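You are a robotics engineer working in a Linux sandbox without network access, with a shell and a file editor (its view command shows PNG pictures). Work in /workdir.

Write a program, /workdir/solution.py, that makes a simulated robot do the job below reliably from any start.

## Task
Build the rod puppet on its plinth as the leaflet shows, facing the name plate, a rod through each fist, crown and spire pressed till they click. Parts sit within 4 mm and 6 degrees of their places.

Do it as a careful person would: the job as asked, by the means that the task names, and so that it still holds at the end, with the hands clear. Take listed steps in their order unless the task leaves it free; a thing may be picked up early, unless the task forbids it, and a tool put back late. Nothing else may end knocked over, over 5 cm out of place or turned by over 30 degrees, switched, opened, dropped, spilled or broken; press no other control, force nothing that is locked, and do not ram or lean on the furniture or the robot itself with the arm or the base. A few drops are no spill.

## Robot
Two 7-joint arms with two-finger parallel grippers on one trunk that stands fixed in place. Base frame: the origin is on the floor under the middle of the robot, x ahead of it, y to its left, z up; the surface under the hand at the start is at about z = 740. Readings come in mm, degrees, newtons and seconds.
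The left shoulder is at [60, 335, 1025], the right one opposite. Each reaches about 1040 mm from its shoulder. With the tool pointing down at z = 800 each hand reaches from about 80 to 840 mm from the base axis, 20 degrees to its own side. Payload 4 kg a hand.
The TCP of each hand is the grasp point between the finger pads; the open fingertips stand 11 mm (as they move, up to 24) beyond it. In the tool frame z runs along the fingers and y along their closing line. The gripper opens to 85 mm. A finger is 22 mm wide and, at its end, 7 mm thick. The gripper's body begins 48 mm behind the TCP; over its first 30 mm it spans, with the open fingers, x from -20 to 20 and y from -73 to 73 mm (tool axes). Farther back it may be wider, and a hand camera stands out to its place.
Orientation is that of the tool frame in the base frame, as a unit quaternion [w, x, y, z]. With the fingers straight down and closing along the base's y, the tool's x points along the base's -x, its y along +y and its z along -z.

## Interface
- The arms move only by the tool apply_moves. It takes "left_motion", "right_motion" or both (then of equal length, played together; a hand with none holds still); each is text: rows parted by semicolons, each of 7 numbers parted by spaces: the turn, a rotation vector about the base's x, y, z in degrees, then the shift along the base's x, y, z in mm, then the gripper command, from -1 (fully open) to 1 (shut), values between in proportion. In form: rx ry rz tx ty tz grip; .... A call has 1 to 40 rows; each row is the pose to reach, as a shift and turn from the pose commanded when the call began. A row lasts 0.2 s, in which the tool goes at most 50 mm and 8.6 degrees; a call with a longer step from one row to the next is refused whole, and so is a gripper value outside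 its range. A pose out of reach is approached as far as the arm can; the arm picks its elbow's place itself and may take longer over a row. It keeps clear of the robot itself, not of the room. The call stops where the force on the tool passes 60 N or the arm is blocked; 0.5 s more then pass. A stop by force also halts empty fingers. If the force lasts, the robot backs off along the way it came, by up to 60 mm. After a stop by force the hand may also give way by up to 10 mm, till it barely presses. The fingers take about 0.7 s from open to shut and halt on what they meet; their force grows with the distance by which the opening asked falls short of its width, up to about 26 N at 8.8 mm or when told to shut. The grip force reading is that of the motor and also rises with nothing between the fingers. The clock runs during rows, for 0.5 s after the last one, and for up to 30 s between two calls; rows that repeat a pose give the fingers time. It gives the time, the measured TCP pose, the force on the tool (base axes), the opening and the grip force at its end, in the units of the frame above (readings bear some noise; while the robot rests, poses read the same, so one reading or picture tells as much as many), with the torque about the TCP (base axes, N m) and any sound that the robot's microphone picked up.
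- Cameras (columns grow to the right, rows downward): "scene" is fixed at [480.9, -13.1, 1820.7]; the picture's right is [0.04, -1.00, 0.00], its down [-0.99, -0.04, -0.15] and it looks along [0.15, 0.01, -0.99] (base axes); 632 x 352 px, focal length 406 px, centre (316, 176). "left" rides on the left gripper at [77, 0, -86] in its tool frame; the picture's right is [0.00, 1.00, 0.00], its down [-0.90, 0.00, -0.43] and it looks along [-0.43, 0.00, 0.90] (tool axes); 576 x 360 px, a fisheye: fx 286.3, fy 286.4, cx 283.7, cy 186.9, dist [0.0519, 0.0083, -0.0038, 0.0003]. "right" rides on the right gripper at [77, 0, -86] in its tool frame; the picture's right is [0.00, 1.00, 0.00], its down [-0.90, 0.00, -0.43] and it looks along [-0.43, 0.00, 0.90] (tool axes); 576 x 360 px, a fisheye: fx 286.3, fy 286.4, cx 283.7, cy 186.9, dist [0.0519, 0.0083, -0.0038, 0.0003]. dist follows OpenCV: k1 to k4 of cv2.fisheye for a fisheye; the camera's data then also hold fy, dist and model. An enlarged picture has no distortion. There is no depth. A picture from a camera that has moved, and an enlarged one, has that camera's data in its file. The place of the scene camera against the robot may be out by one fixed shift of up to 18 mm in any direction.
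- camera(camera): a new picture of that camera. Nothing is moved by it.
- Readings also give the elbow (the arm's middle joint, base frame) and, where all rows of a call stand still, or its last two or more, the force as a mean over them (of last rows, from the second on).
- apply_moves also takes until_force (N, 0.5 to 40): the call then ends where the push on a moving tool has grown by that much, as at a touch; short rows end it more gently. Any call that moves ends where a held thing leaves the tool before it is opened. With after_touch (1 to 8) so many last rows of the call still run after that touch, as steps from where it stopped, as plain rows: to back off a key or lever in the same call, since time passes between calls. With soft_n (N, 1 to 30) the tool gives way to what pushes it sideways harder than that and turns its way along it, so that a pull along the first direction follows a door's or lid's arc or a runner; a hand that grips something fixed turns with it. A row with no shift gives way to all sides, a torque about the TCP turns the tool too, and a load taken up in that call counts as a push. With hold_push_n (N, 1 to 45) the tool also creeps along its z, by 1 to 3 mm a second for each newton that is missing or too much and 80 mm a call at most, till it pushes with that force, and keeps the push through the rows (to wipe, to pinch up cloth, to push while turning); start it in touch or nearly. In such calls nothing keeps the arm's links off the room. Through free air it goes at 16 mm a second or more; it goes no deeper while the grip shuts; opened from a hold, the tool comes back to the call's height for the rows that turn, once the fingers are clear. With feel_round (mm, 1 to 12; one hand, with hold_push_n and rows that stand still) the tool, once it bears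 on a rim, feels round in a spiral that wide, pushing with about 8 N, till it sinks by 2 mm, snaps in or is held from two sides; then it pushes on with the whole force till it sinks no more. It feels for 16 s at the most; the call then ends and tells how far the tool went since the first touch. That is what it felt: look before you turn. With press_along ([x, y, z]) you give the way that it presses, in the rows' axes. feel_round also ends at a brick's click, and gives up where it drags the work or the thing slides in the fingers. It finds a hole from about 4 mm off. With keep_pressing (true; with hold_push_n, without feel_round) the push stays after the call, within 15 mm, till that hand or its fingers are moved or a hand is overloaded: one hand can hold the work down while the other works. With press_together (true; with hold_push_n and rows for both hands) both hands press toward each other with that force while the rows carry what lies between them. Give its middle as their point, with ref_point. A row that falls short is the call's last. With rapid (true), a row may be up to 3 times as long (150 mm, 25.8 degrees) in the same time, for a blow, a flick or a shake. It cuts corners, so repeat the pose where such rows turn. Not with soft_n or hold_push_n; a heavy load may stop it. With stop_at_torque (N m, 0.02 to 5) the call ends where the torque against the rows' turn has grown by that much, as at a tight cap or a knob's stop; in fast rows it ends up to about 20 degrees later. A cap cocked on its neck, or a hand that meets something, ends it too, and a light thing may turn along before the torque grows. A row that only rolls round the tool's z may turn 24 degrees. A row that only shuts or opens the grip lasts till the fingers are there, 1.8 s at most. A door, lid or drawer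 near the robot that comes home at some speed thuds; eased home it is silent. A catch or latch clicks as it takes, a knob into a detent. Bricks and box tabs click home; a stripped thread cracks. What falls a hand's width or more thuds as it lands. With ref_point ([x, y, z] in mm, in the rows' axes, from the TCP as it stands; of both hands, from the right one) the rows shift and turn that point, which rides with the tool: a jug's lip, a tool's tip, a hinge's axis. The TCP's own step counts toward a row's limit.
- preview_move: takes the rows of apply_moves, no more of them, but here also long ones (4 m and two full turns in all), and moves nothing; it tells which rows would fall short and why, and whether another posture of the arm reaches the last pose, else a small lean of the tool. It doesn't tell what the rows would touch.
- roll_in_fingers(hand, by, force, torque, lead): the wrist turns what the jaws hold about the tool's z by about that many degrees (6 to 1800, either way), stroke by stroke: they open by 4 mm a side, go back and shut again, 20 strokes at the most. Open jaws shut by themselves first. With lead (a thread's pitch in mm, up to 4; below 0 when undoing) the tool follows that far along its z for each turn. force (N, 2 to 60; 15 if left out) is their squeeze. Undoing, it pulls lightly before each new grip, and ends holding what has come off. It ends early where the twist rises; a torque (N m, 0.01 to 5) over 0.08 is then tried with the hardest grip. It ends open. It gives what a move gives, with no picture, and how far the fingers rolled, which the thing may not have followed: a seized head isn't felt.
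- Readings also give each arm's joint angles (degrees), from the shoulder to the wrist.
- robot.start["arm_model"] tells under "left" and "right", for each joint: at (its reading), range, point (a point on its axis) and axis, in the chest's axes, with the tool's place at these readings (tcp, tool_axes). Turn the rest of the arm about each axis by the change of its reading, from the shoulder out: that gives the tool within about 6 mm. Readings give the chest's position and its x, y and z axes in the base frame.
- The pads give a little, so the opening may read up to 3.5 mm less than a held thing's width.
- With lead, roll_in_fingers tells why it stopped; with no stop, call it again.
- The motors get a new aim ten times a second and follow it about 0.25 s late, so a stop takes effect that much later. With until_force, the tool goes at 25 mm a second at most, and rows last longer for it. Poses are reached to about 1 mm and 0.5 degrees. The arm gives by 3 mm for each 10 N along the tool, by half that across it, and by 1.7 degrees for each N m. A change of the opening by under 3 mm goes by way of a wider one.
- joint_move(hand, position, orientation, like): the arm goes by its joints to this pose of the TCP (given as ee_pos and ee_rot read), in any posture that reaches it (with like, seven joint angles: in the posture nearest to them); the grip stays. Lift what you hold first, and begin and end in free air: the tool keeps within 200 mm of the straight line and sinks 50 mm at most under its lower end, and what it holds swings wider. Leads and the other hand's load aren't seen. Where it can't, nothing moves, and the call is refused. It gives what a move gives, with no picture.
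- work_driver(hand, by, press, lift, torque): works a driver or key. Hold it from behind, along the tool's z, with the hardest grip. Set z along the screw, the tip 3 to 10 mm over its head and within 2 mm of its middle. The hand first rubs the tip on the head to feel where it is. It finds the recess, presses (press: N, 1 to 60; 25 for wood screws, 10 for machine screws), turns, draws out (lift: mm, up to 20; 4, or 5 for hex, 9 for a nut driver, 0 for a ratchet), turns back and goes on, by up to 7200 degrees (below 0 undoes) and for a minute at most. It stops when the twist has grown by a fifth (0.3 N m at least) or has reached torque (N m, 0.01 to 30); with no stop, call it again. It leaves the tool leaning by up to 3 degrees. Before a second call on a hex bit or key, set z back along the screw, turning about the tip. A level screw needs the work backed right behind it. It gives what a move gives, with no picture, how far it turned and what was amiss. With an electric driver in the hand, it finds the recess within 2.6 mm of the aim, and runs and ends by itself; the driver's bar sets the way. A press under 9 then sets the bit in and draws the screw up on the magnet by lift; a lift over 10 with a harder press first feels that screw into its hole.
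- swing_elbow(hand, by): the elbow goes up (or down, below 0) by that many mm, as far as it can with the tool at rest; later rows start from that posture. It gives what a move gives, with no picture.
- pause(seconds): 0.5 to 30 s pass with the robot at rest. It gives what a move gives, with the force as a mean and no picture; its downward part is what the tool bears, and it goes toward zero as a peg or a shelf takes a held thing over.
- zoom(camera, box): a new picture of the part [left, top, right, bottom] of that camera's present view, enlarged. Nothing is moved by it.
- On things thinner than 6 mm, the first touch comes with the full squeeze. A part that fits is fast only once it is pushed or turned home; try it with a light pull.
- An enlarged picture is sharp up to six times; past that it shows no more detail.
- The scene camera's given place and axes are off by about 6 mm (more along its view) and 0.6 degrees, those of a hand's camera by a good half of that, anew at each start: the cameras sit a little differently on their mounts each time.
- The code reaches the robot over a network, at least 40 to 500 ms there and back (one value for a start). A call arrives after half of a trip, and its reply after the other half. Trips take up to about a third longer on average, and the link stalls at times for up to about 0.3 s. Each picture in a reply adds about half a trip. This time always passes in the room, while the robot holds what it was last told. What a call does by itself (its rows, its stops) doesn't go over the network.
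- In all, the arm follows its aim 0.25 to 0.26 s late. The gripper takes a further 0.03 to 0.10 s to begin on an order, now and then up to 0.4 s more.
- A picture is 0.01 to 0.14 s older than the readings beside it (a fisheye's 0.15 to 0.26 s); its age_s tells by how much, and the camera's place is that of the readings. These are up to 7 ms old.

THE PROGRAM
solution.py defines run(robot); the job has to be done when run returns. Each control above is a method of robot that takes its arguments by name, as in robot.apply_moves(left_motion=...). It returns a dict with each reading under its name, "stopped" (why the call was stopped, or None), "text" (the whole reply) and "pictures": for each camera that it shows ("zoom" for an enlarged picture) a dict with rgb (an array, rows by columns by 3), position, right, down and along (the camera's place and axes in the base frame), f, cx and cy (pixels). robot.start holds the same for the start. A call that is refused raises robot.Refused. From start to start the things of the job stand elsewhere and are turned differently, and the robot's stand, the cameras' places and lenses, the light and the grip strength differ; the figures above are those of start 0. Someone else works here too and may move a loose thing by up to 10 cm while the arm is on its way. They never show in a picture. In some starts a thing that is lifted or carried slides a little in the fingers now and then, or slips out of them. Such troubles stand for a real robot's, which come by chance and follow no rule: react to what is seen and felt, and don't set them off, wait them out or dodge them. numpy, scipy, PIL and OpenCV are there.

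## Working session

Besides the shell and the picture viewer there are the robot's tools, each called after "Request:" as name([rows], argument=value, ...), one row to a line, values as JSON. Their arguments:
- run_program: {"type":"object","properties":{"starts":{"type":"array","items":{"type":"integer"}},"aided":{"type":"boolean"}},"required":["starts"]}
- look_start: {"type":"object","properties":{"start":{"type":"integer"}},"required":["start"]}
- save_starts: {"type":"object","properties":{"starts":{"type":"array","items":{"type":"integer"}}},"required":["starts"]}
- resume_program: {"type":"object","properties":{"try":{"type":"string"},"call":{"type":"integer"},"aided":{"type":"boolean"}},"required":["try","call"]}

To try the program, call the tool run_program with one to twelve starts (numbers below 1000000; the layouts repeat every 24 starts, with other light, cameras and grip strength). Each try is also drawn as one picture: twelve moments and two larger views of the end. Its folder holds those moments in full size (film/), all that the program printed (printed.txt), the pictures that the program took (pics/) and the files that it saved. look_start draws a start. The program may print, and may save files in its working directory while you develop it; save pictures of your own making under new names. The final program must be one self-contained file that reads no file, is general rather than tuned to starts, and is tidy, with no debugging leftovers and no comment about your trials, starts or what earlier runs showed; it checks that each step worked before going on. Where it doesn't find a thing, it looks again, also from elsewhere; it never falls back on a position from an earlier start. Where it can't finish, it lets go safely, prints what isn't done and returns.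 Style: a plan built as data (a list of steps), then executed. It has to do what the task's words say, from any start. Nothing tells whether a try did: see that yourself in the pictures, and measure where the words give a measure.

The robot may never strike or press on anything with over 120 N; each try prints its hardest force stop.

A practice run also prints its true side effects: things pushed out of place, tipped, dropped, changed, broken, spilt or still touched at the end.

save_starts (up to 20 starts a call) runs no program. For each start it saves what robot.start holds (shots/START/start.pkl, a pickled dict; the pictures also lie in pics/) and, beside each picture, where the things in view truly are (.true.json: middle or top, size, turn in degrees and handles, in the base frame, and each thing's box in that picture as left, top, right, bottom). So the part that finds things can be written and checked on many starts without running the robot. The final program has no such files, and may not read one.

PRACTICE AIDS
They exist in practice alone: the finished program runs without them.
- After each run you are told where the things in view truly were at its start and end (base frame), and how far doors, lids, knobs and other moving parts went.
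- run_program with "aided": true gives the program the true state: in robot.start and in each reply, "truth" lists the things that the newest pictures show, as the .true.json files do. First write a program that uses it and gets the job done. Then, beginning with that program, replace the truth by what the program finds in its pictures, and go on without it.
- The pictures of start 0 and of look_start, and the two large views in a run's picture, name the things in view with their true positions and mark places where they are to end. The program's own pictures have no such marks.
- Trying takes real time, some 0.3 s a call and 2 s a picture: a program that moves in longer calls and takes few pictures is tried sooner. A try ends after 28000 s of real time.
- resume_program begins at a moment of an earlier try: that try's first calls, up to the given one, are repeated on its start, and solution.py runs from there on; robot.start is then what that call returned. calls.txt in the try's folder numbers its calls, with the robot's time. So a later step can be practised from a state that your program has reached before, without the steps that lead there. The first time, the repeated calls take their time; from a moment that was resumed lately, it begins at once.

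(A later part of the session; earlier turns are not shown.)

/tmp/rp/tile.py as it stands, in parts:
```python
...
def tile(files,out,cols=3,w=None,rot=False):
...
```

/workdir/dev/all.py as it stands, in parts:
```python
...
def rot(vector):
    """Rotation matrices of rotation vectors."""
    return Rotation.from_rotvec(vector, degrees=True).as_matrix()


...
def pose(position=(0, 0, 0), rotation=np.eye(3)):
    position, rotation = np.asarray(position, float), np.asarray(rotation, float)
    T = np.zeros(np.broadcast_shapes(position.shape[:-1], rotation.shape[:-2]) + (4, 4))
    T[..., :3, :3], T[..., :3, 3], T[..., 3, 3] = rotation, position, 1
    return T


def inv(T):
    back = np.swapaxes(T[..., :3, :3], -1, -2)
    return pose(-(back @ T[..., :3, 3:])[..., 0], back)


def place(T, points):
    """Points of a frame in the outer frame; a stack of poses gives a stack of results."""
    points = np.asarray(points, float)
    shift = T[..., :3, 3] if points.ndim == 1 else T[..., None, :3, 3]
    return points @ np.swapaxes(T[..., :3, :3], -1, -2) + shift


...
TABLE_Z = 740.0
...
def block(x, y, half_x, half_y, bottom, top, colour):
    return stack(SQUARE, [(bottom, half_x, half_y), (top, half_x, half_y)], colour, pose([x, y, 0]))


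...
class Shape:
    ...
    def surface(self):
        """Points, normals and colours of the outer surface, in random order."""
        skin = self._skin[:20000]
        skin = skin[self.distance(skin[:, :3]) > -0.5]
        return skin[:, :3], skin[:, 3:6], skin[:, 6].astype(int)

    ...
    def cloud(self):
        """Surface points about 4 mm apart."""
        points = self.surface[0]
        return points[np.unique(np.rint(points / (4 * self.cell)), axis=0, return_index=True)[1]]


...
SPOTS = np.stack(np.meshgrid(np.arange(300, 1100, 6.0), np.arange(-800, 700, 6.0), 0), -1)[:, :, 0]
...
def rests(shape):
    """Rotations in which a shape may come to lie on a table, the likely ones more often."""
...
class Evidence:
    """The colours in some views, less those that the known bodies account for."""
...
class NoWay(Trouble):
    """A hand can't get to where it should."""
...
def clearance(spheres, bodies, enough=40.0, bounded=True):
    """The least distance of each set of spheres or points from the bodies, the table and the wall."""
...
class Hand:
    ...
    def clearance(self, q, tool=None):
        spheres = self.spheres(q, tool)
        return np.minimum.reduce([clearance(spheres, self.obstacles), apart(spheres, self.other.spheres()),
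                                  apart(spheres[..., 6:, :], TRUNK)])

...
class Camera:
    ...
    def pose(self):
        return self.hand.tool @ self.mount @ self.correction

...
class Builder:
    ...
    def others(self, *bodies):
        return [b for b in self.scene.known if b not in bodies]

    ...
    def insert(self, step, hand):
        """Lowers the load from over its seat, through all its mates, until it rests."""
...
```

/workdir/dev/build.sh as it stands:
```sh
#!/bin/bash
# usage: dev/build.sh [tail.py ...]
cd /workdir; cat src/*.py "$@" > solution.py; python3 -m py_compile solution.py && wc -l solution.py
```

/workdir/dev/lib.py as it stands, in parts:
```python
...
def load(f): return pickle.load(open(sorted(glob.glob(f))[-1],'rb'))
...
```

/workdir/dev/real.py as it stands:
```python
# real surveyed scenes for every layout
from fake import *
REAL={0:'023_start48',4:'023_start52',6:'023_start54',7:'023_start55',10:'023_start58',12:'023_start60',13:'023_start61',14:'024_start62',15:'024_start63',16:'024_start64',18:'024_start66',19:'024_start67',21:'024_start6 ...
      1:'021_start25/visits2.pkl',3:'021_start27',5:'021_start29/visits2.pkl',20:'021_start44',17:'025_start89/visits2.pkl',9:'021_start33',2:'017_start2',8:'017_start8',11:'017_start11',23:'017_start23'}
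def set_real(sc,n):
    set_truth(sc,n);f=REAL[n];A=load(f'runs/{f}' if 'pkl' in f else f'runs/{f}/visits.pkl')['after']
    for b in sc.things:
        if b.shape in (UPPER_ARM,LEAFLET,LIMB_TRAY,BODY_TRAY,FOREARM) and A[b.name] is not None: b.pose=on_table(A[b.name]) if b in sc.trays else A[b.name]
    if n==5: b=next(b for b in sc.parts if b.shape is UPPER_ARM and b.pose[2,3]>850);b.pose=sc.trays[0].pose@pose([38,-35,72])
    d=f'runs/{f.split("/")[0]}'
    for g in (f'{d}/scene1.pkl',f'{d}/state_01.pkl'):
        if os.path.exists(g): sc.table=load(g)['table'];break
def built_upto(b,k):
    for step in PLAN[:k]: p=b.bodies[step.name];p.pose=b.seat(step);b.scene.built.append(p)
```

```bash
cd /workdir; cat src/45_search.py; cat dev/par.sh dev/smoke.py dev/tail.py dev/log.sh
```

```text
# ------------------------------------------------------------------------------------ finding things

UPRIGHT, ANY_WAY = np.array([1, 1, 0.05, 0.02, 0.02, 1]), np.ones(6)
DIRECTIONS = heading(137.508 * np.arange(80), np.degrees(np.arcsin(np.linspace(-0.99, 0.99, 80))))
SPOTS = np.stack(np.meshgrid(np.arange(300, 1100, 6.0), np.arange(-800, 700, 6.0), 0), -1)[:, :, 0]
SHOULDERS, REACH = np.array([60, 335, 1025.0]), 1010.0


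@lru_cache(maxsize=None)
def aspects(shape):
    """Points on a shape and, in turns, points just off it; their colours; and how much each counts from
    each direction: the former where they show, the latter where they lie beside the outline."""
    points, normals, colours = (v[:300] for v in shape.surface)
    body, far = Body("", shape, np.eye(4)), 20 * shape.radius
    halo = points + unit(normals + unit(points - shape.centre)) * (4 + 0.05 * shape.radius)
    weight = np.mean(colours[:, None] == colours, 1) ** -0.4 * np.where(colours == WOOD, 0.3, 1)
    weights = np.zeros((len(points), 2, len(DIRECTIONS)), np.float32)
    for k, direction in enumerate(DIRECTIONS):
        lifted = points + 1.5 * shape.cell * normals
        shows = (normals @ direction > 0.25) & ~hidden(lifted, far * direction, [body], ())
        beside = ~hidden(halo - 2 * shape.radius * direction, far * direction, [body], (), 2.5)
        weights[:, :, k] = np.c_[shows, beside] * weight[:, None] / weight.mean()
    return np.stack([points, halo], 1).reshape(-1, 3), np.repeat(colours, 2), weights.reshape(-1, len(DIRECTIONS))


@lru_cache(maxsize=None)
def rests(shape):
    """Rotations in which a shape may come to lie on a table, the likely ones more often."""
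    hull, weight = ConvexHull(shape.cloud), shape.surface[0].mean(0)
    downs = Rotation.random(300, np.random.default_rng(0)).apply(Z)
    for _ in range(40):
        downs = downs[:, None] + 0.06 * np.vstack([np.zeros(3), DIRECTIONS[::6]])
        heights = (unit(downs) @ (hull.points[hull.vertices] - weight).T).max(-1)
        downs = unit(downs[np.arange(len(downs)), heights.argmin(1)])
    return rot([swing(down, -Z) for down in downs])


def showing(views, body, most=None):
    """The views that show a body, the sharpest first."""
    def sharpness(view):
        pixels = view.project(place(body.pose, body.shape.surface[0][:40]))
        seen = np.mean(sample(view.colours, pixels) > 0)
        return seen * (seen > 0.3) * view.lens["f"] / norm(body.centre - view.eye)

    return [view for view in sorted(views, key=sharpness, reverse=True)[:most] if sharpness(view) > 0]


@dataclass(order=True)
class Find:
    """A pose for a body, with how well its edges and its colours match the pictures there."""
    quality: float = 0.0
    match: float = 0.0
    colour: float = -0.3
    pose: np.ndarray = field(default=None, compare=False)

    @property
    def sure(self):
        return self.match > 0.72 and self.quality > 0.53


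class Evidence:
    """The colours in some views, less those that the known bodies account for."""

    def __init__(self, views, known, table=None):
        self.views, self.known, self.table = views, known, table
        self.maps = [view.colours_without(known) for view in views]

    def _shown(self, points):
        """For each view: the sets of points that lie near its frame, and the colours there."""
        for view, image in zip(self.views, self.maps):
            rows = np.flatnonzero(view.holds(view.project(points[:, 0]), -view.size[0] / 4))
            if len(rows):
                yield view, rows, sample(image, view.project(points[rows]))

    def votes(self, points, colour):
        """From -1 to 1, how far the views agree that the points have this colour and not the table's."""
        total, count = np.zeros((2, len(points)))
        for _, rows, shown in self._shown(points[:, None]):
            own, plain = shown[:, 0] & colour > 0, shown[:, 0] & (BLUE & ~colour) > 0
            total[rows] += own * (2.0 - plain) - (shown[:, 0] > 0)
            count[rows] += shown[:, 0] > 0
        return total / (count + 0.7)

    def agreement(self, shape, poses, count=120):
        """From -1 to 1, how far the views show the shape's colours at these poses, and not round them."""
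        points, colours, weights = (v[:2 * count] for v in aspects(shape))
        sums = np.zeros((4, len(poses)))
        for view, rows, shown in self._shown(place(poses, points).astype(np.float32)):
            sight = place(inv(poses[rows]), view.eye) - shape.centre
            counted = weights.T[(sight @ DIRECTIONS.T).argmax(1)] * (shown > 0)
            own = counted * (shown & colours > 0)
            sums[:, rows] += [own[:, ::2].sum(1), counted[:, ::2].sum(1), own[:, 1::2].sum(1), counted[:, 1::2].sum(1)]
        return (2 * sums[0] - sums[1]) / (sums[1] + 0.15 * count) - 0.8 * (sums[2] + 0.5) / (sums[3] + 2)

    def table_sides(self):
        """The lines that bound the table top, as outward normals and offsets."""
        blue = self.votes(SPOTS.reshape(-1, 3) + Z * TABLE_Z, BLUE).reshape(SPOTS.shape[:2]) > 0.5
        patches = ndimage.label(ndimage.binary_opening(blue, np.ones((4, 4))))[0]
        sizes = np.bincount(patches.ravel(), blue.ravel() & (patches.ravel() > 0))
        return ConvexHull(SPOTS[sizes[patches] > 0.15 * sizes.max(), :2]).equations

    def overhang(self, points):
        return np.max(points[..., :2] @ self.table[:, :2].T + self.table[:, 2], -1)

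    def misfit(self, shape, poses):
        """A measure of how far the poses lie off the table, or within it or a known body."""
        points = place(poses, shape.surface[0][:30])
        depth = np.maximum(TABLE_Z - points[..., 2], -clearance(points[..., None, :], self.known, 0.0, False))
        return np.clip(depth / 3 - 1, 0, 2).mean(1) + np.clip(self.overhang(points.mean(1)) / 50, 0, None)

    def clues(self, shape, upright):
        """For the two most telling colours of a shape: points just under its skin that bear the colour,
        places over the table where it may be, and the votes of the views for it there."""
        points, normals, colours = shape.surface
        main = sorted((int(c) for c in np.unique(colours) if np.mean(colours == c) > 0.06),
                      key=lambda c: [bool(c & common) for common in (WOOD, WHITE, CANE, BROWN, BLACK, GOLD, RED)])
        is_part = shape.cell == 1
        for colour in main[:2]:
            marks = (points - 2 * normals)[colours == colour][:500]
            rises = np.percentile(marks[:, 2] - shape.low[2], [30, 85]) if upright else [6, 15, 30]
            places = np.vstack([SPOTS[self.overhang(SPOTS) < (-10 - min(floor + rise, 50) if is_part else 10)]
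                                + Z * (TABLE_Z + floor + rise) for floor in (0, TRAY_HEIGHT)[:1 + is_part] for rise in rises])
            places = places[clearance(places[:, None], self.known, 0.0, False) > -2]
            places = places[norm(abs(places) - SHOULDERS, axis=1) < (REACH if is_part else np.inf)]
            yield marks, places, self.votes(places, colour)

    def guesses(self, shape, upright, marks, places, votes):
        """Poses that put one of the marks at one of the places with the most votes."""
        rng = np.random.default_rng(0)
        if upright:
            turns = rot(Z * rng.uniform(0, 360, (1500, 1)))
        else:
            turns = np.concatenate([rot(Z * rng.uniform(0, 360, (3000, 1))) @ np.tile(rests(shape), (10, 1, 1)),
                                    Rotation.random(3000, rng).as_matrix()])
        places, votes = places[votes >= 0.6 * votes.max()], votes[votes >= 0.6 * votes.max()]
        cell, crowd = np.unique(places[:, :2] // 40, axis=0, return_inverse=True, return_counts=True)[1:]
        chance = votes ** 2 / np.sqrt(crowd[cell.ravel()])
        places = places[rng.choice(len(places), len(turns), p=chance / chance.sum())]
        poses = pose(places - np.einsum("nij,nj->ni", turns, marks[rng.integers(len(marks), size=len(turns))]), turns)
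        if upright:
            below = poses[:, None, :3, 3] * [1, 1, 0] + Z * (TABLE_Z + TRAY_HEIGHT / 2)
            on_tray = (clearance(below, self.known, 0.0, False) < 0) & (shape.cell == 1)
            poses[:, 2, 3] = TABLE_Z + TRAY_HEIGHT * on_tray - shape.low[2]
        return poses

    def climb(self, shape, poses, freedom, reach=1.0):
        """The few distinct poses, bred from these, that agree best with the colours."""
        if not len(poses):
            return poses
        rng = np.random.default_rng(0)
        scale = reach * freedom * np.repeat([3 + 0.1 * shape.radius, 14], 3)
        for count, keep, jitter in ((25, 50, 1), (45, 30, 0.7), (70, 16, 0.45), (100, 8, 0.25), (160, 3, 0)):
            order = np.argsort(self.misfit(shape, poses) - self.agreement(shape, poses, count))[:600]
            marks, best = place(poses[order], shape.landmarks), []
            while len(order) and len(best) < keep:
                best.append(order[0])
                far = norm(marks - marks[0], axis=-1).mean(1) > 2 + 0.15 * shape.radius
                order, marks = order[far], marks[far]
            poses = parents = poses[best]
            if jitter:
                poses = np.repeat(parents, 400 // keep, 0)
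                change = rng.normal(size=(len(poses), 6)) * scale * jitter * rng.uniform(0.3, 1, (len(poses), 1))
                centres, turn = place(poses, shape.centre), rot(change[:, 3:])
                moves = pose(centres + change[:, :3] - np.einsum("nij,nj->ni", turn, centres), turn)
                poses = np.concatenate([parents, moves @ poses])
        return poses

    def leads(self, shape, upright):
        """Sets of likely poses for a shape: by its colours in turn, each time from other places than before."""
        clues = list(self.clues(shape, upright))
        while clues:
            marks, places, votes = clues.pop(0)
            if votes.max(initial=0) > 0.05:
                poses = self.climb(shape, self.guesses(shape, upright, marks, places, votes), UPRIGHT if upright else ANY_WAY)
                yield poses
                rest = norm(places[:, None] - place(poses, shape.centre), axis=-1).min(1) > 30 + shape.radius
                clues.append((marks, places[rest], votes[rest]))

    def weigh(self, body, poses, root, play=0.5):
        """Fits a copy of the body from each of the poses, and gives the best outcome."""
        trial, finds = Body(body.name, body.shape), [Find()]
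        for trial.pose in poses:
            views = showing(self.views, trial, 5)
            if views and self.agreement(body.shape, trial.pose[None])[0] > max(f.colour for f in finds) - 0.15:
                match = fit({trial: root}, views, self.known, play)[trial].match
                colour = self.agreement(body.shape, trial.pose[None], 300)[0]
                finds.append(Find((match + colour / 2) / 1.5, match, colour, trial.pose))
        return max(finds)

    def polish(self, body, find, root, play=0.5):
        """Fits again, widely and then narrowly, for as long as that helps."""
        while find.quality and not find.sure:
            wide = self.weigh(body, [find.pose], 3 * root, play)
            again = max(wide, self.weigh(body, [wide.pose if wide.quality else find.pose], root, play))
            if again.quality < find.quality + 0.02:
                return max(find, again)
            find = again
        return find
#!/bin/bash
# usage: par.sh STEPS starts...
steps=$1; shift; cd /workdir; printf '%s\n' "$@" | xargs -P2 -I{} sh -c "timeout 500 python3 dev/smoke.py {} $steps > /tmp/sm{}.txt 2>&1"; for s in "$@"; do grep -v ^total /tmp/sm$s.txt | sed 's/-0 /0 /g; s/\[ /[/g; s/  */ /g; s/\.\]/]/g'; done
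# plans the whole job on a kinematic robot with perfect vision
from real import *
import lib,traceback
n=int(sys.argv[1]);robot=Fake(n);b=Builder(robot);sc=b.scene;set_real(sc,n)
def locate(spreads,views): return {x:Fit(1,100,np.eye(6),np.eye(6)*.1,x.centre) for x in spreads}
sc.locate=locate;sc.missed=lambda *a:[];sc.pictures=lambda *a:[]
sc.survey=lambda *a:None;sc.seek_load=lambda *a:None
Evidence.weigh=lambda s,b,P,*a:Find(1,1,1,P[0])
st=b.slide_tray
def slide(tray,T):log.append(f'TRAY {(T-tray.pose)[:2,3].round()} {rotvec(T[:3,:3]@tray.pose[:3,:3].T)[2]:.0f}');st(tray,T)
b.slide_tray=slide
for h in sc.hands: h.park()
log=[];b.troubles=set()
grip=b.grip
def g(hand,part,grasp,width,*a,**k):
    robot.grip=width;robot.r['heard']='snap';log.append(f"{hand.side[0]} at{grasp[:3,3].round(0)} z{grasp[:3,2].round(1)} y{grasp[:3,1].round(1)} w{width:.0f}".replace('. ',' ').replace('  ',' '));return grip(hand,part,grasp,width,*a,**k)
b.grip=g
lib.ATTEMPTS=3;b.check=lambda s:setattr(b.bodies[s.name],"pose",b.seat(s))
att=b.attempt
def attempt(step):
    try: att(step)
    except Trouble as e: print('   ',type(e).__name__,'>'.join(f'{f.name}:{f.lineno}' for f in traceback.extract_tb(e.__traceback__)[2:]));raise
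b.attempt=attempt
_route=Hand._route;cnt=[0]
def route(h,goal,*a):
    t=time.time();r=_route(h,goal,*a);cnt[0]+=1
    if r is None or len(r)>2:
        pickle.dump(dict(n=n,side=h.side,goal=goal,a=a,r=r,t=time.time()-t,poses={x.name:x.pose for x in sc.things+[sc.unseen]},hands={x.side:(x.q,x.tool,x.width,x.load and x.load.name,x.hold) for x in sc.hands}),open(f'/tmp/routes/{n}_{sys.argv[2]}_{cnt[0]:03}.pkl','wb'))
    return r
Hand._route=route
only=[int(a) for a in sys.argv[2].split(',')] if len(sys.argv)>2 else range(15)
for k,step in enumerate(PLAN):
    if k>max(only): break
    if k not in only:
        [h.park() for h in sc.hands if norm(h.tool[:2,3]-sc.plinth.pose[:2,3])<250];p=b.bodies[step.name];p.pose=b.seat(step);sc.built.append(p);continue
    t=time.time();t0=robot.r['time_s'];log.clear()
    try: b.carry_out(step)
    except Trouble as e:
        print('FAILED',e);p=b.bodies[step.name];p.pose=b.seat(step);sc.built.append(p)
        for h in sc.hands:h.load=None
    print(f"{n} {step.name:16} cpu {time.time()-t:3.0f} sim {robot.r['time_s']-t0:4.0f}",' | '.join(log),flush=True)
import resource;print('total',robot.r['time_s'],'cpu',time.process_time(),'mem',resource.getrusage(0).ru_maxrss//1024)

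# ---------------------------------------------------------------- development tail (not in the final program)
import pickle, time, os, json, resource, traceback
np.set_printoptions(suppress=True, linewidth=200, precision=2)
TRUE_NAMES = {'puppet plinth': PLINTH, 'centre rod': CENTRE_ROD, 'carved skirt': SKIRT, 'carved belt': BELT, 'painted torso': TORSO, 'gilt back wing': WING, 'gilt collar': COLLAR, 'white-faced head': HEAD, 'upper arm': UPPER_ARM, 'forearm': FOREARM, 'hand rod': HAND_ROD, 'gilt crown': CROWN, 'crown spire': SPIRE}
class Spy:
    def __init__(s, robot):
        s._r = robot; s.start = robot.start; s.Refused = robot.Refused; s.log = open('log.txt', 'w'); s.n = 0; s.t = 0; s.last_truth = None; s.t0 = time.time()
    def note(s, *a):
        print('   #', *a, file=s.log, flush=True)
    def __getattr__(s, name):
        f = getattr(s._r, name)
        def g(**k):
            d = {a: (v if not a.endswith('motion') else f"{v.count(';')+1}r " + ' '.join(f'{float(x):.1f}' for x in v.split(';')[-1].split())) if a not in ('position', 'like', 'orientation') else np.round(v, 0 if a != 'orientation' else 2).tolist() for a, v in k.items()}
            try: r = f(**k)
            except s.Refused as e:
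                s.n += 1
                print('REFUSED', name, *d.values(), e, file=s.log, flush=True); raise
            s.n += 1; s.t = r.get('time_s', s.t)
            side = k.get('hand') or next((a[:-7] for a in k if a.endswith('motion')), None)
            out = {a[len(side) + 1:]: r[a] for a in r if side and a in (side + '_ee_pos', side + '_force', side + '_width')}
            if name == 'pause': out = {a: r[a] for a in ('left_force', 'right_force')}
            if name == 'joint_move': out['dq'] = round(abs(np.array(r[side + '_joint angles']) - k['like']).max())
            extra = {a: r[a] for a in r if not a.startswith(('left_', 'right_', 'chest')) and 'joints allow' not in a and a not in ('text', 'pictures', 'time_s', 'truth') and r[a]}
            print(s.n, f'{s.t:.0f}s', name, (side or '')[:1].upper() if name == 'apply_moves' else '', *d.values(), '->', *out.values(), extra or '', file=s.log, flush=True)
            if any(w in r['text'] for w in ('click', 'thud', 'crack')) and not extra: s.note('TEXT', r['text'][-300:])
            if r.get('truth'):
                t = r['truth']; s.last_truth = t['things'] if isinstance(t, dict) else t
            return r
        return g
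def pack(v, **extra):
    p = dict(v.lens); p['rgb'] = cv2.imencode('.png', v.rgb)[1]
    return dict(picture=p, camera=v.camera.hand.side, screens=v.screens.astype('f4'), correction=v.camera.correction, **extra)
def against_truth(robot, b):
    near = [x for x in robot.last_truth or [] if TRUE_NAMES.get(x['name']) is b.shape]
    if not near or b.pose is None: return ''
    x = min(near, key=lambda x: norm(b.centre - x['centre']))
    yaw = '' if b.shape.round else f" yaw{wrap(np.degrees(np.arctan2(b.pose[1, 0], b.pose[0, 0])) - x['yaw']):+.0f}"
    return f"E={np.round(b.centre - x['centre'], 1)}{yaw} tilt {angle(b.pose[:3, 2], Z):.0f}/{x['tilt']}"
def instrument(robot):
    os.makedirs('looks', exist_ok=True); count = [0]
    locate = Scene.locate
    def spy_locate(scene, spreads, views):
        before = {b.name: b.pose for b in scene.known}
        out = locate(scene, spreads, views); count[0] += 1
        pickle.dump(dict(views=[pack(v) for v in views], before=before, spreads={b.name: r for b, r in spreads.items()}, tools={h.side: h.tool for h in scene.hands}, loads={h.side: h.load and h.load.name for h in scene.hands}, after={b.name: b.pose for b in spreads}, truth=robot.last_truth), open(f'looks/{count[0]:03}.pkl', 'wb'))
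        for b, f in out.items():
            if b.name != 'plinth' or f.match < .7 or norm(b.centre - place(before[b.name], b.shape.centre)) > 1:
                robot.note(f"look {count[0]}: {b.name} m={f.match:.2f} L={f.length:.0f} d={np.round(b.centre - place(before[b.name], b.shape.centre), 1)} r={np.round(rotvec(b.pose[:3, :3] @ before[b.name][:3, :3].T), 1)}", against_truth(robot, b))
        return out
    Scene.locate = spy_locate
    missed = Scene.missed
    def spy_missed(scene, views, bodies):
        out = missed(scene, views, bodies)
        if out:
            count[0] += 1
            pickle.dump(dict(views=[pack(v) for v in views], before={b.name: b.pose for b in scene.known}, truth=robot.last_truth), open(f'looks/{count[0]:03}.pkl', 'wb'))
            robot.note(f'look {count[0]}: MISSED', [(b.name, against_truth(robot, b)) for b in out])
        return out
    Scene.missed = spy_missed
    pictures = Scene._pictures; visits = []
    def visit(*a):
        V = pictures(*a); visits.append([pack(v) for v in V]); return V
    Scene._pictures = staticmethod(visit)
    survey = Scene.survey
    def spy_survey(scene, *a, **k):
        visits.clear()
        try: return survey(scene, *a, **k)
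        finally:
            pickle.dump(dict(visits=visits, truth=robot.last_truth, after={b.name: b.pose for b in scene.things}), open(f'visits{scene.surveys if scene.surveys > 1 else ""}.pkl', 'wb')); visits.clear()
            robot.note('surveyed; missing:', [b.name for b in scene.things if b.pose is None])
            pickle.dump(dict(poses={b.name: b.pose for b in scene.things}, table=scene.table), open(f'scene{scene.surveys}.pkl', 'wb'))
    Scene.survey = spy_survey
    seek = Scene.seek_load
    def spy_seek(scene, hand, views):
        T = hand.load.pose; seek(scene, hand, views)
        if hand.load.pose is not T: robot.note('SLID', np.round(hand.load.centre - place(T, hand.load.shape.centre), 1), round(gap(T, hand.load.pose)[1]), 'deg')
    Scene.seek_load = spy_seek
    def traced(cls, name):
        plain = getattr(cls, name)
        def g(self, *a, **k):
            c = time.process_time(); robot.note('>', name, *[getattr(x, 'side', None) or x.name for x in a if hasattr(x, 'side') or hasattr(x, 'name')])
            try: out = plain(self, *a, **k)
            except Exception as e:
                if not getattr(e, 'noted', 0): robot.note('!!', name, type(e).__name__, e); e.noted = 1
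                raise
            finally:
                if time.process_time() - c > 4: robot.note('<', name, f'cpu {time.process_time() - c:.0f}')
            if name == 'sight': robot.note(f'doubt {out[1]:.2f}')
            return out
        setattr(cls, name, g)
    for name in ('pickings', 'watch', 'grip', 'hand_over', 'set_down', 'sight', 'enter', 'press', 'fit_part', 'check', 'inspect', 'adjust', 'settle', 'make_room', 'slide_tray', 'recover'):
        if hasattr(Builder, name): traced(Builder, name)
    grip = Builder.grip
    def spy_grip(self, hand, part, grasp, width, *a, **k):
        robot.note(f'grasp at {grasp[:3, 3].round(0)} z={grasp[:3, 2]} y={grasp[:3, 1]} w={width:.1f}; world z={(part.pose @ grasp)[:3, 2]}')
        return grip(self, hand, part, grasp, width, *a, **k)
    Builder.grip = spy_grip
    carry_out = Builder.carry_out
    def spy_carry_out(self, step):
        sc = self.scene
        state = dict(n=robot.n, start={k: robot.start[k] for k in robot.start if k != 'truth'}, poses={b.name: b.pose for b in sc.things + [sc.unseen]}, built=[b.name for b in sc.built], table=sc.table, surveys=sc.surveys, tray_homes={t.name: T for t, T in self.tray_homes.items()}, clicked=set(self.clicked),
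                     hands=[dict(aim=h.aim, opening=h.opening, correction=h.camera.correction, colour_table=h.camera.colour_table, extra=getattr(h, 'dev_state', None)) for h in sc.hands])
        pickle.dump(state, open(f'state_{PLAN.index(step):02}.pkl', 'wb'))
        robot.note(f'===== {PLAN.index(step)} {step.name}  call {robot.n} sim {robot.t:.0f} real {time.time() - robot.t0:.0f} cpu {time.process_time():.0f} mem {resource.getrusage(0).ru_maxrss // 1024}')
        if PLAN.index(step) >= DEV.get('stop', 99): raise Trouble('dev stop')
        if DEV.get('survey_only'):
            sc.survey([(step.shape, step.seat)]); raise SystemError('surveyed')
        return carry_out(self, step)
    Builder.carry_out = spy_carry_out
DEV = json.load(open('/workdir/dev/dev.json')) if os.path.exists('/workdir/dev/dev.json') else {}
ATTEMPTS = DEV.get('attempts', ATTEMPTS)
_plain_run = run
def run(robot):
    resumed = robot.start.get('time_s', 0) > 0
    robot = Spy(robot); instrument(robot)
    try:
        if resumed:
            state = pickle.load(open(DEV['state'], 'rb')); now = robot.start; robot.start = state['start']; robot.n = state['n']
            init = Builder.__init__
            def restored(self, r):
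                init(self, r); sc = self.scene; self.troubles = set()
                for b in sc.things + [sc.unseen]: b.pose = state['poses'][b.name]
                sc.built = [self.bodies[n] for n in state['built']]; sc.table = state['table']; sc.surveys = state['surveys']; self.clicked = state.get('clicked', set()); self.tray_homes = {self.bodies[n]: T for n, T in state.get('tray_homes', {}).items()}
                for h, d in zip(sc.hands, state['hands']):
                    h.aim, h.opening, h.camera.correction, h.camera.colour_table = d['aim'], d['opening'], d['correction'], d['colour_table']
                sc.hands[0].rest()
            Builder.__init__ = restored
            inner = Builder.carry_out
            Builder.carry_out = lambda self, step: None if step.name in state['built'] and self.bodies[step.name] in self.scene.built else inner(self, step)
        _plain_run(robot)
    except Exception:
        robot.note(traceback.format_exc()); print(traceback.format_exc()[-600:] if 'surveyed' not in traceback.format_exc() else 'surveyed')
    robot.note(f'===== end call {robot.n} sim {robot.t:.0f} real {time.time() - robot.t0:.0f} cpu {time.process_time():.0f} mem {resource.getrusage(0).ru_maxrss // 1024}')
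#!/bin/bash
# usage: dev/log.sh START|RUNDIR step[-step] [width] : the log of these steps
if [ -d "/workdir/runs/$1" ]; then d=/workdir/runs/$1; else d=$(ls -d /workdir/runs/*_start$1 | tail -1); fi
a=${2%-*}; b=${2#*-}
awk -v a=$a -v b=$b '/=====/{k=($3=="end")?k:$3} k>=a&&k<=b' $d/log.txt | grep -v -e ' zoom' -e ' camera' -e ' pause' -e '# < ' -e '> sight' ${JM:--e joint_move} | sed -E 's/(joint_move +[a-z]+) \[[^]]*\] \[[^]]*\] \[[^]]*\]/\1/; s/\.0([], ])/\1/g; s/([0-9]\.[0-9][0-9])[0-9]+/\1/g; s/\{.stopped.: "stopped in row ([0-9]+) [^:]*: the force on the tool changed[^}]*\}/TOUCH \1/; s/apply_moves/mv/; s/joint_move/jm/; s/, /,/g; s/ +/ /g; s/\[ /[/g; s/-0 /0 /g; s/\. / /g; s/\.\]/]/g; s/^ # //' | cut -c1-${3:-170}
```

```bash
cd /workdir; python3 - <<'E'
import sys; sys.path.insert(0,'dev'); from ed import *
block(W,'''        part, shape = hand.load, hand.load.shape
        spots = SPOTS[::5''','''        at = pose(places, turns) @ inv(hand.hold)''','''        part, shape = hand.load, hand.load.shape
        overhang = Evidence([], [], self.scene.table).overhang
        turns = rot(Z * self.rng.uniform(0, 360, (9000, 1))) @ np.tile(rests(shape), (30, 1, 1))
        places = self.rng.choice(SPOTS[overhang(SPOTS) < -40], len(turns)) - turns @ shape.centre
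        drops = self.rng.choice([0, 0, 10, 25], len(turns))
        places[:, 2] = TABLE_Z + drops - (turns[:, 2] @ shape.cloud.T).min(1)
        points = place(pose(places, turns), shape.surface[0][:40])
        free = (overhang(points).max(1) < -40) & (clearance(points, self.others(part), 35.0, False) > 30)
        if not free.any():
            raise NoWay(f"there is no room to lay the {part.name} down")
        places, turns, drops = (v[free][:2500] for v in (places, turns, drops))
''')
E
dev/build.sh dev/tail.py; (timeout 400 python3 dev/smoke2.py 4 0 > /tmp/a.txt 2>&1 & timeout 400 python3 dev/smoke2.py 13 0 > /tmp/b.txt 2>&1; wait); cat /tmp/a.txt /tmp/b.txt | cut -c1-600
```

```text
2893 solution.py
    Lost free_seat:2672
left forearm: the left hand rod had to come out again
40.87593460083008 l at[ 3 -6 200.] z[-0.3 0.4 -0.9] y[-0.9 -0.5 0 ] w13 | l at[-21 -50  7.] z[ 1 -0.2 0 ] y[ 0 0 -1.] w10 | r at[ 19 -16  6.] z[-0.9 -0.5 0 ] y[ 0 0 -1.] w12 | l at[ 1 -9 198.] z[-0.1 0.7 -0.7] y[1 0.1 0 ] w13 ['crown', 'spire']
    Lost free_seat:2672
left forearm: the left hand rod had to come out again
37.34983229637146 l at[ 1 -4 129.] z[-0.1 0.5 -0.9] y[-1 -0.3 0 ] w6 | l at[-22 -54  7.] z[ 1 -0.2 0 ] y[ 0 0 -1.] w10 | r at[ 16 -30  6.] z[-1  0.3 0 ] y[0 0 1.] w12 | l at[ 4 -12 192.] z[-0.3 0.9 -0.3] y[-1 -0.3 -0 ] w13 ['crown', 'spire']
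```

```bash
cd /workdir; dev/par.sh 0,1,2,3,4,5,6,7,8,9,10,11,12,13,14 6 14 | cut -c1-200
```

```text
6 centre rod cpu 18 sim 61 l at[0 -9 121] z[0 0.7 -0.7] y[-1 0 0] w10
6 skirt cpu 11 sim 60 l at[-2 -2 81] z[0.6 0.6 -0.5] y[-0.7 0.7 0 ] w48
6 belt cpu 4 sim 61 l at[-3 10 27] z[0.1 -0.5 -0.9] y[1 0.3 0 ] w42
6 torso cpu 2 sim 43 l at[0 -2 50] z[0 0.5 -0.9] y[-1 0 0] w76
6 wing cpu 12 sim 83 TRAY [0. -0] 14 | l at[85 33 57] z[0 0.7 -0.7] y[-1 0 -0] w26 | l at[-13 0 72] z[1 0 0] y[0 -1 0] w8
6 collar cpu 4 sim 60 l at[6 -11 23] z[-0.4 0.7 -0.5] y[0.9 0.5 0 ] w34
6 left upper arm cpu 11 sim 50 r at[31 0 -8] z[-0.3 0 -1 ] y[0 -1 -0] w15
6 right upper arm cpu 3 sim 73 r at[39 20 -43] z[0 -1 -0.2] y[1 0 0.1] w31
6 left forearm cpu 3 sim 39 r at[0 -34 19] z[0 0.5 -0.9] y[-1 0 -0] w12
6 right forearm cpu 1 sim 43 r at[0 -34 19] z[0 0.5 -0.9] y[-1 0 -0] w12
6 left hand rod cpu 18 sim 57 r at[-5 -8 198] z[0.4 0.6 -0.7] y[-0.9 0.5 0 ] w13
6 right hand rod cpu 10 sim 65 r at[-5 -8 198] z[0.4 0.6 -0.7] y[-0.9 0.5 0 ] w13
6 head cpu 5 sim 56 l at[0 -2 48] z[0 0.5 -0.9] y[1 0 -0] w39
6 crown cpu 8 sim 45 l at[1 -2 25] z[-0.4 0.6 -0.7] y[-0.9 -0.5 0 ] w42
6 spire cpu 6 sim 45 r at[0 4 28] z[0 -0.5 -0.9] y[1 0 0] w18
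14 centre rod cpu 19 sim 47 l at[8 -5 121] z[-0.6 0.4 -0.7] y[-0.5 -0.9 0 ] w10
14 skirt cpu 10 sim 63 l at[-1 1 56] z[0.6 -0.6 -0.5] y[0.7 0.7 0 ] w55
14 belt cpu 3 sim 50 l at[-5 -9 27] z[0.3 0.4 -0.9] y[-0.9 0.5 0 ] w42
14 torso cpu 2 sim 51 l at[0 4 46] z[0 1 -0.3] y[1 0 0] w76
14 wing cpu 4 sim 117 TRAY [0. 0] -28 | l at[90 34 57] z[-0.4 0.6 -0.7] y[0.9 0.5 0 ] w26 | r at[13 0 75] z[-1 0 -0.3] y[0 1 0] w8 | TRAY [0. -0] 28 | l at[82 36 59] z[0.3 0.4 -0.9] y[0.9 -0.5 0 ] w26
14 collar cpu 3 sim 66 r at[-4 7 26] z[0.4 -0.6 -0.7] y[-0.9 -0.5 0 ] w34
14 left upper arm cpu 24 sim 103 r at[-4 18 -1] z[0 -1 0] y[0 0 -1] w27 | l at[40 -19 -38] z[0.5 0.9 0 ] y[0 0 -1] w15
14 right upper arm cpu 4 sim 68 r at[48 18 -38] z[0 -1 0] y[0 0 -1] w15
14 left forearm cpu 5 sim 66 r at[0 -30 22] z[0 0.3 -1 ] y[-1 0 -0] w12
14 right forearm cpu 2 sim 81 r at[0 -30 22] z[0 0.3 -1 ] y[-1 0 -0] w12
14 left hand rod cpu 18 sim 54 r at[-6 -3 200] z[0.4 0.3 -0.9] y[-0.5 0.9 0 ] w13
14 right hand rod cpu 12 sim 61 r at[-8 -5 198] z[0.6 0.4 -0.7] y[-0.5 0.9 0 ] w13
14 head cpu 3 sim 63 l at[0 -4 46] z[0 0.9 -0.5] y[1 0 -0] w39
14 crown cpu 8 sim 59 r at[3 2 34] z[-0.2 -0.1 -1 ] y[0.5 -0.9 0 ] w39
14 spire cpu 17 sim 65 r at[2 -4 28] z[-0.1 0.2 -1 ] y[0.9 0.5 0 ] w18
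```

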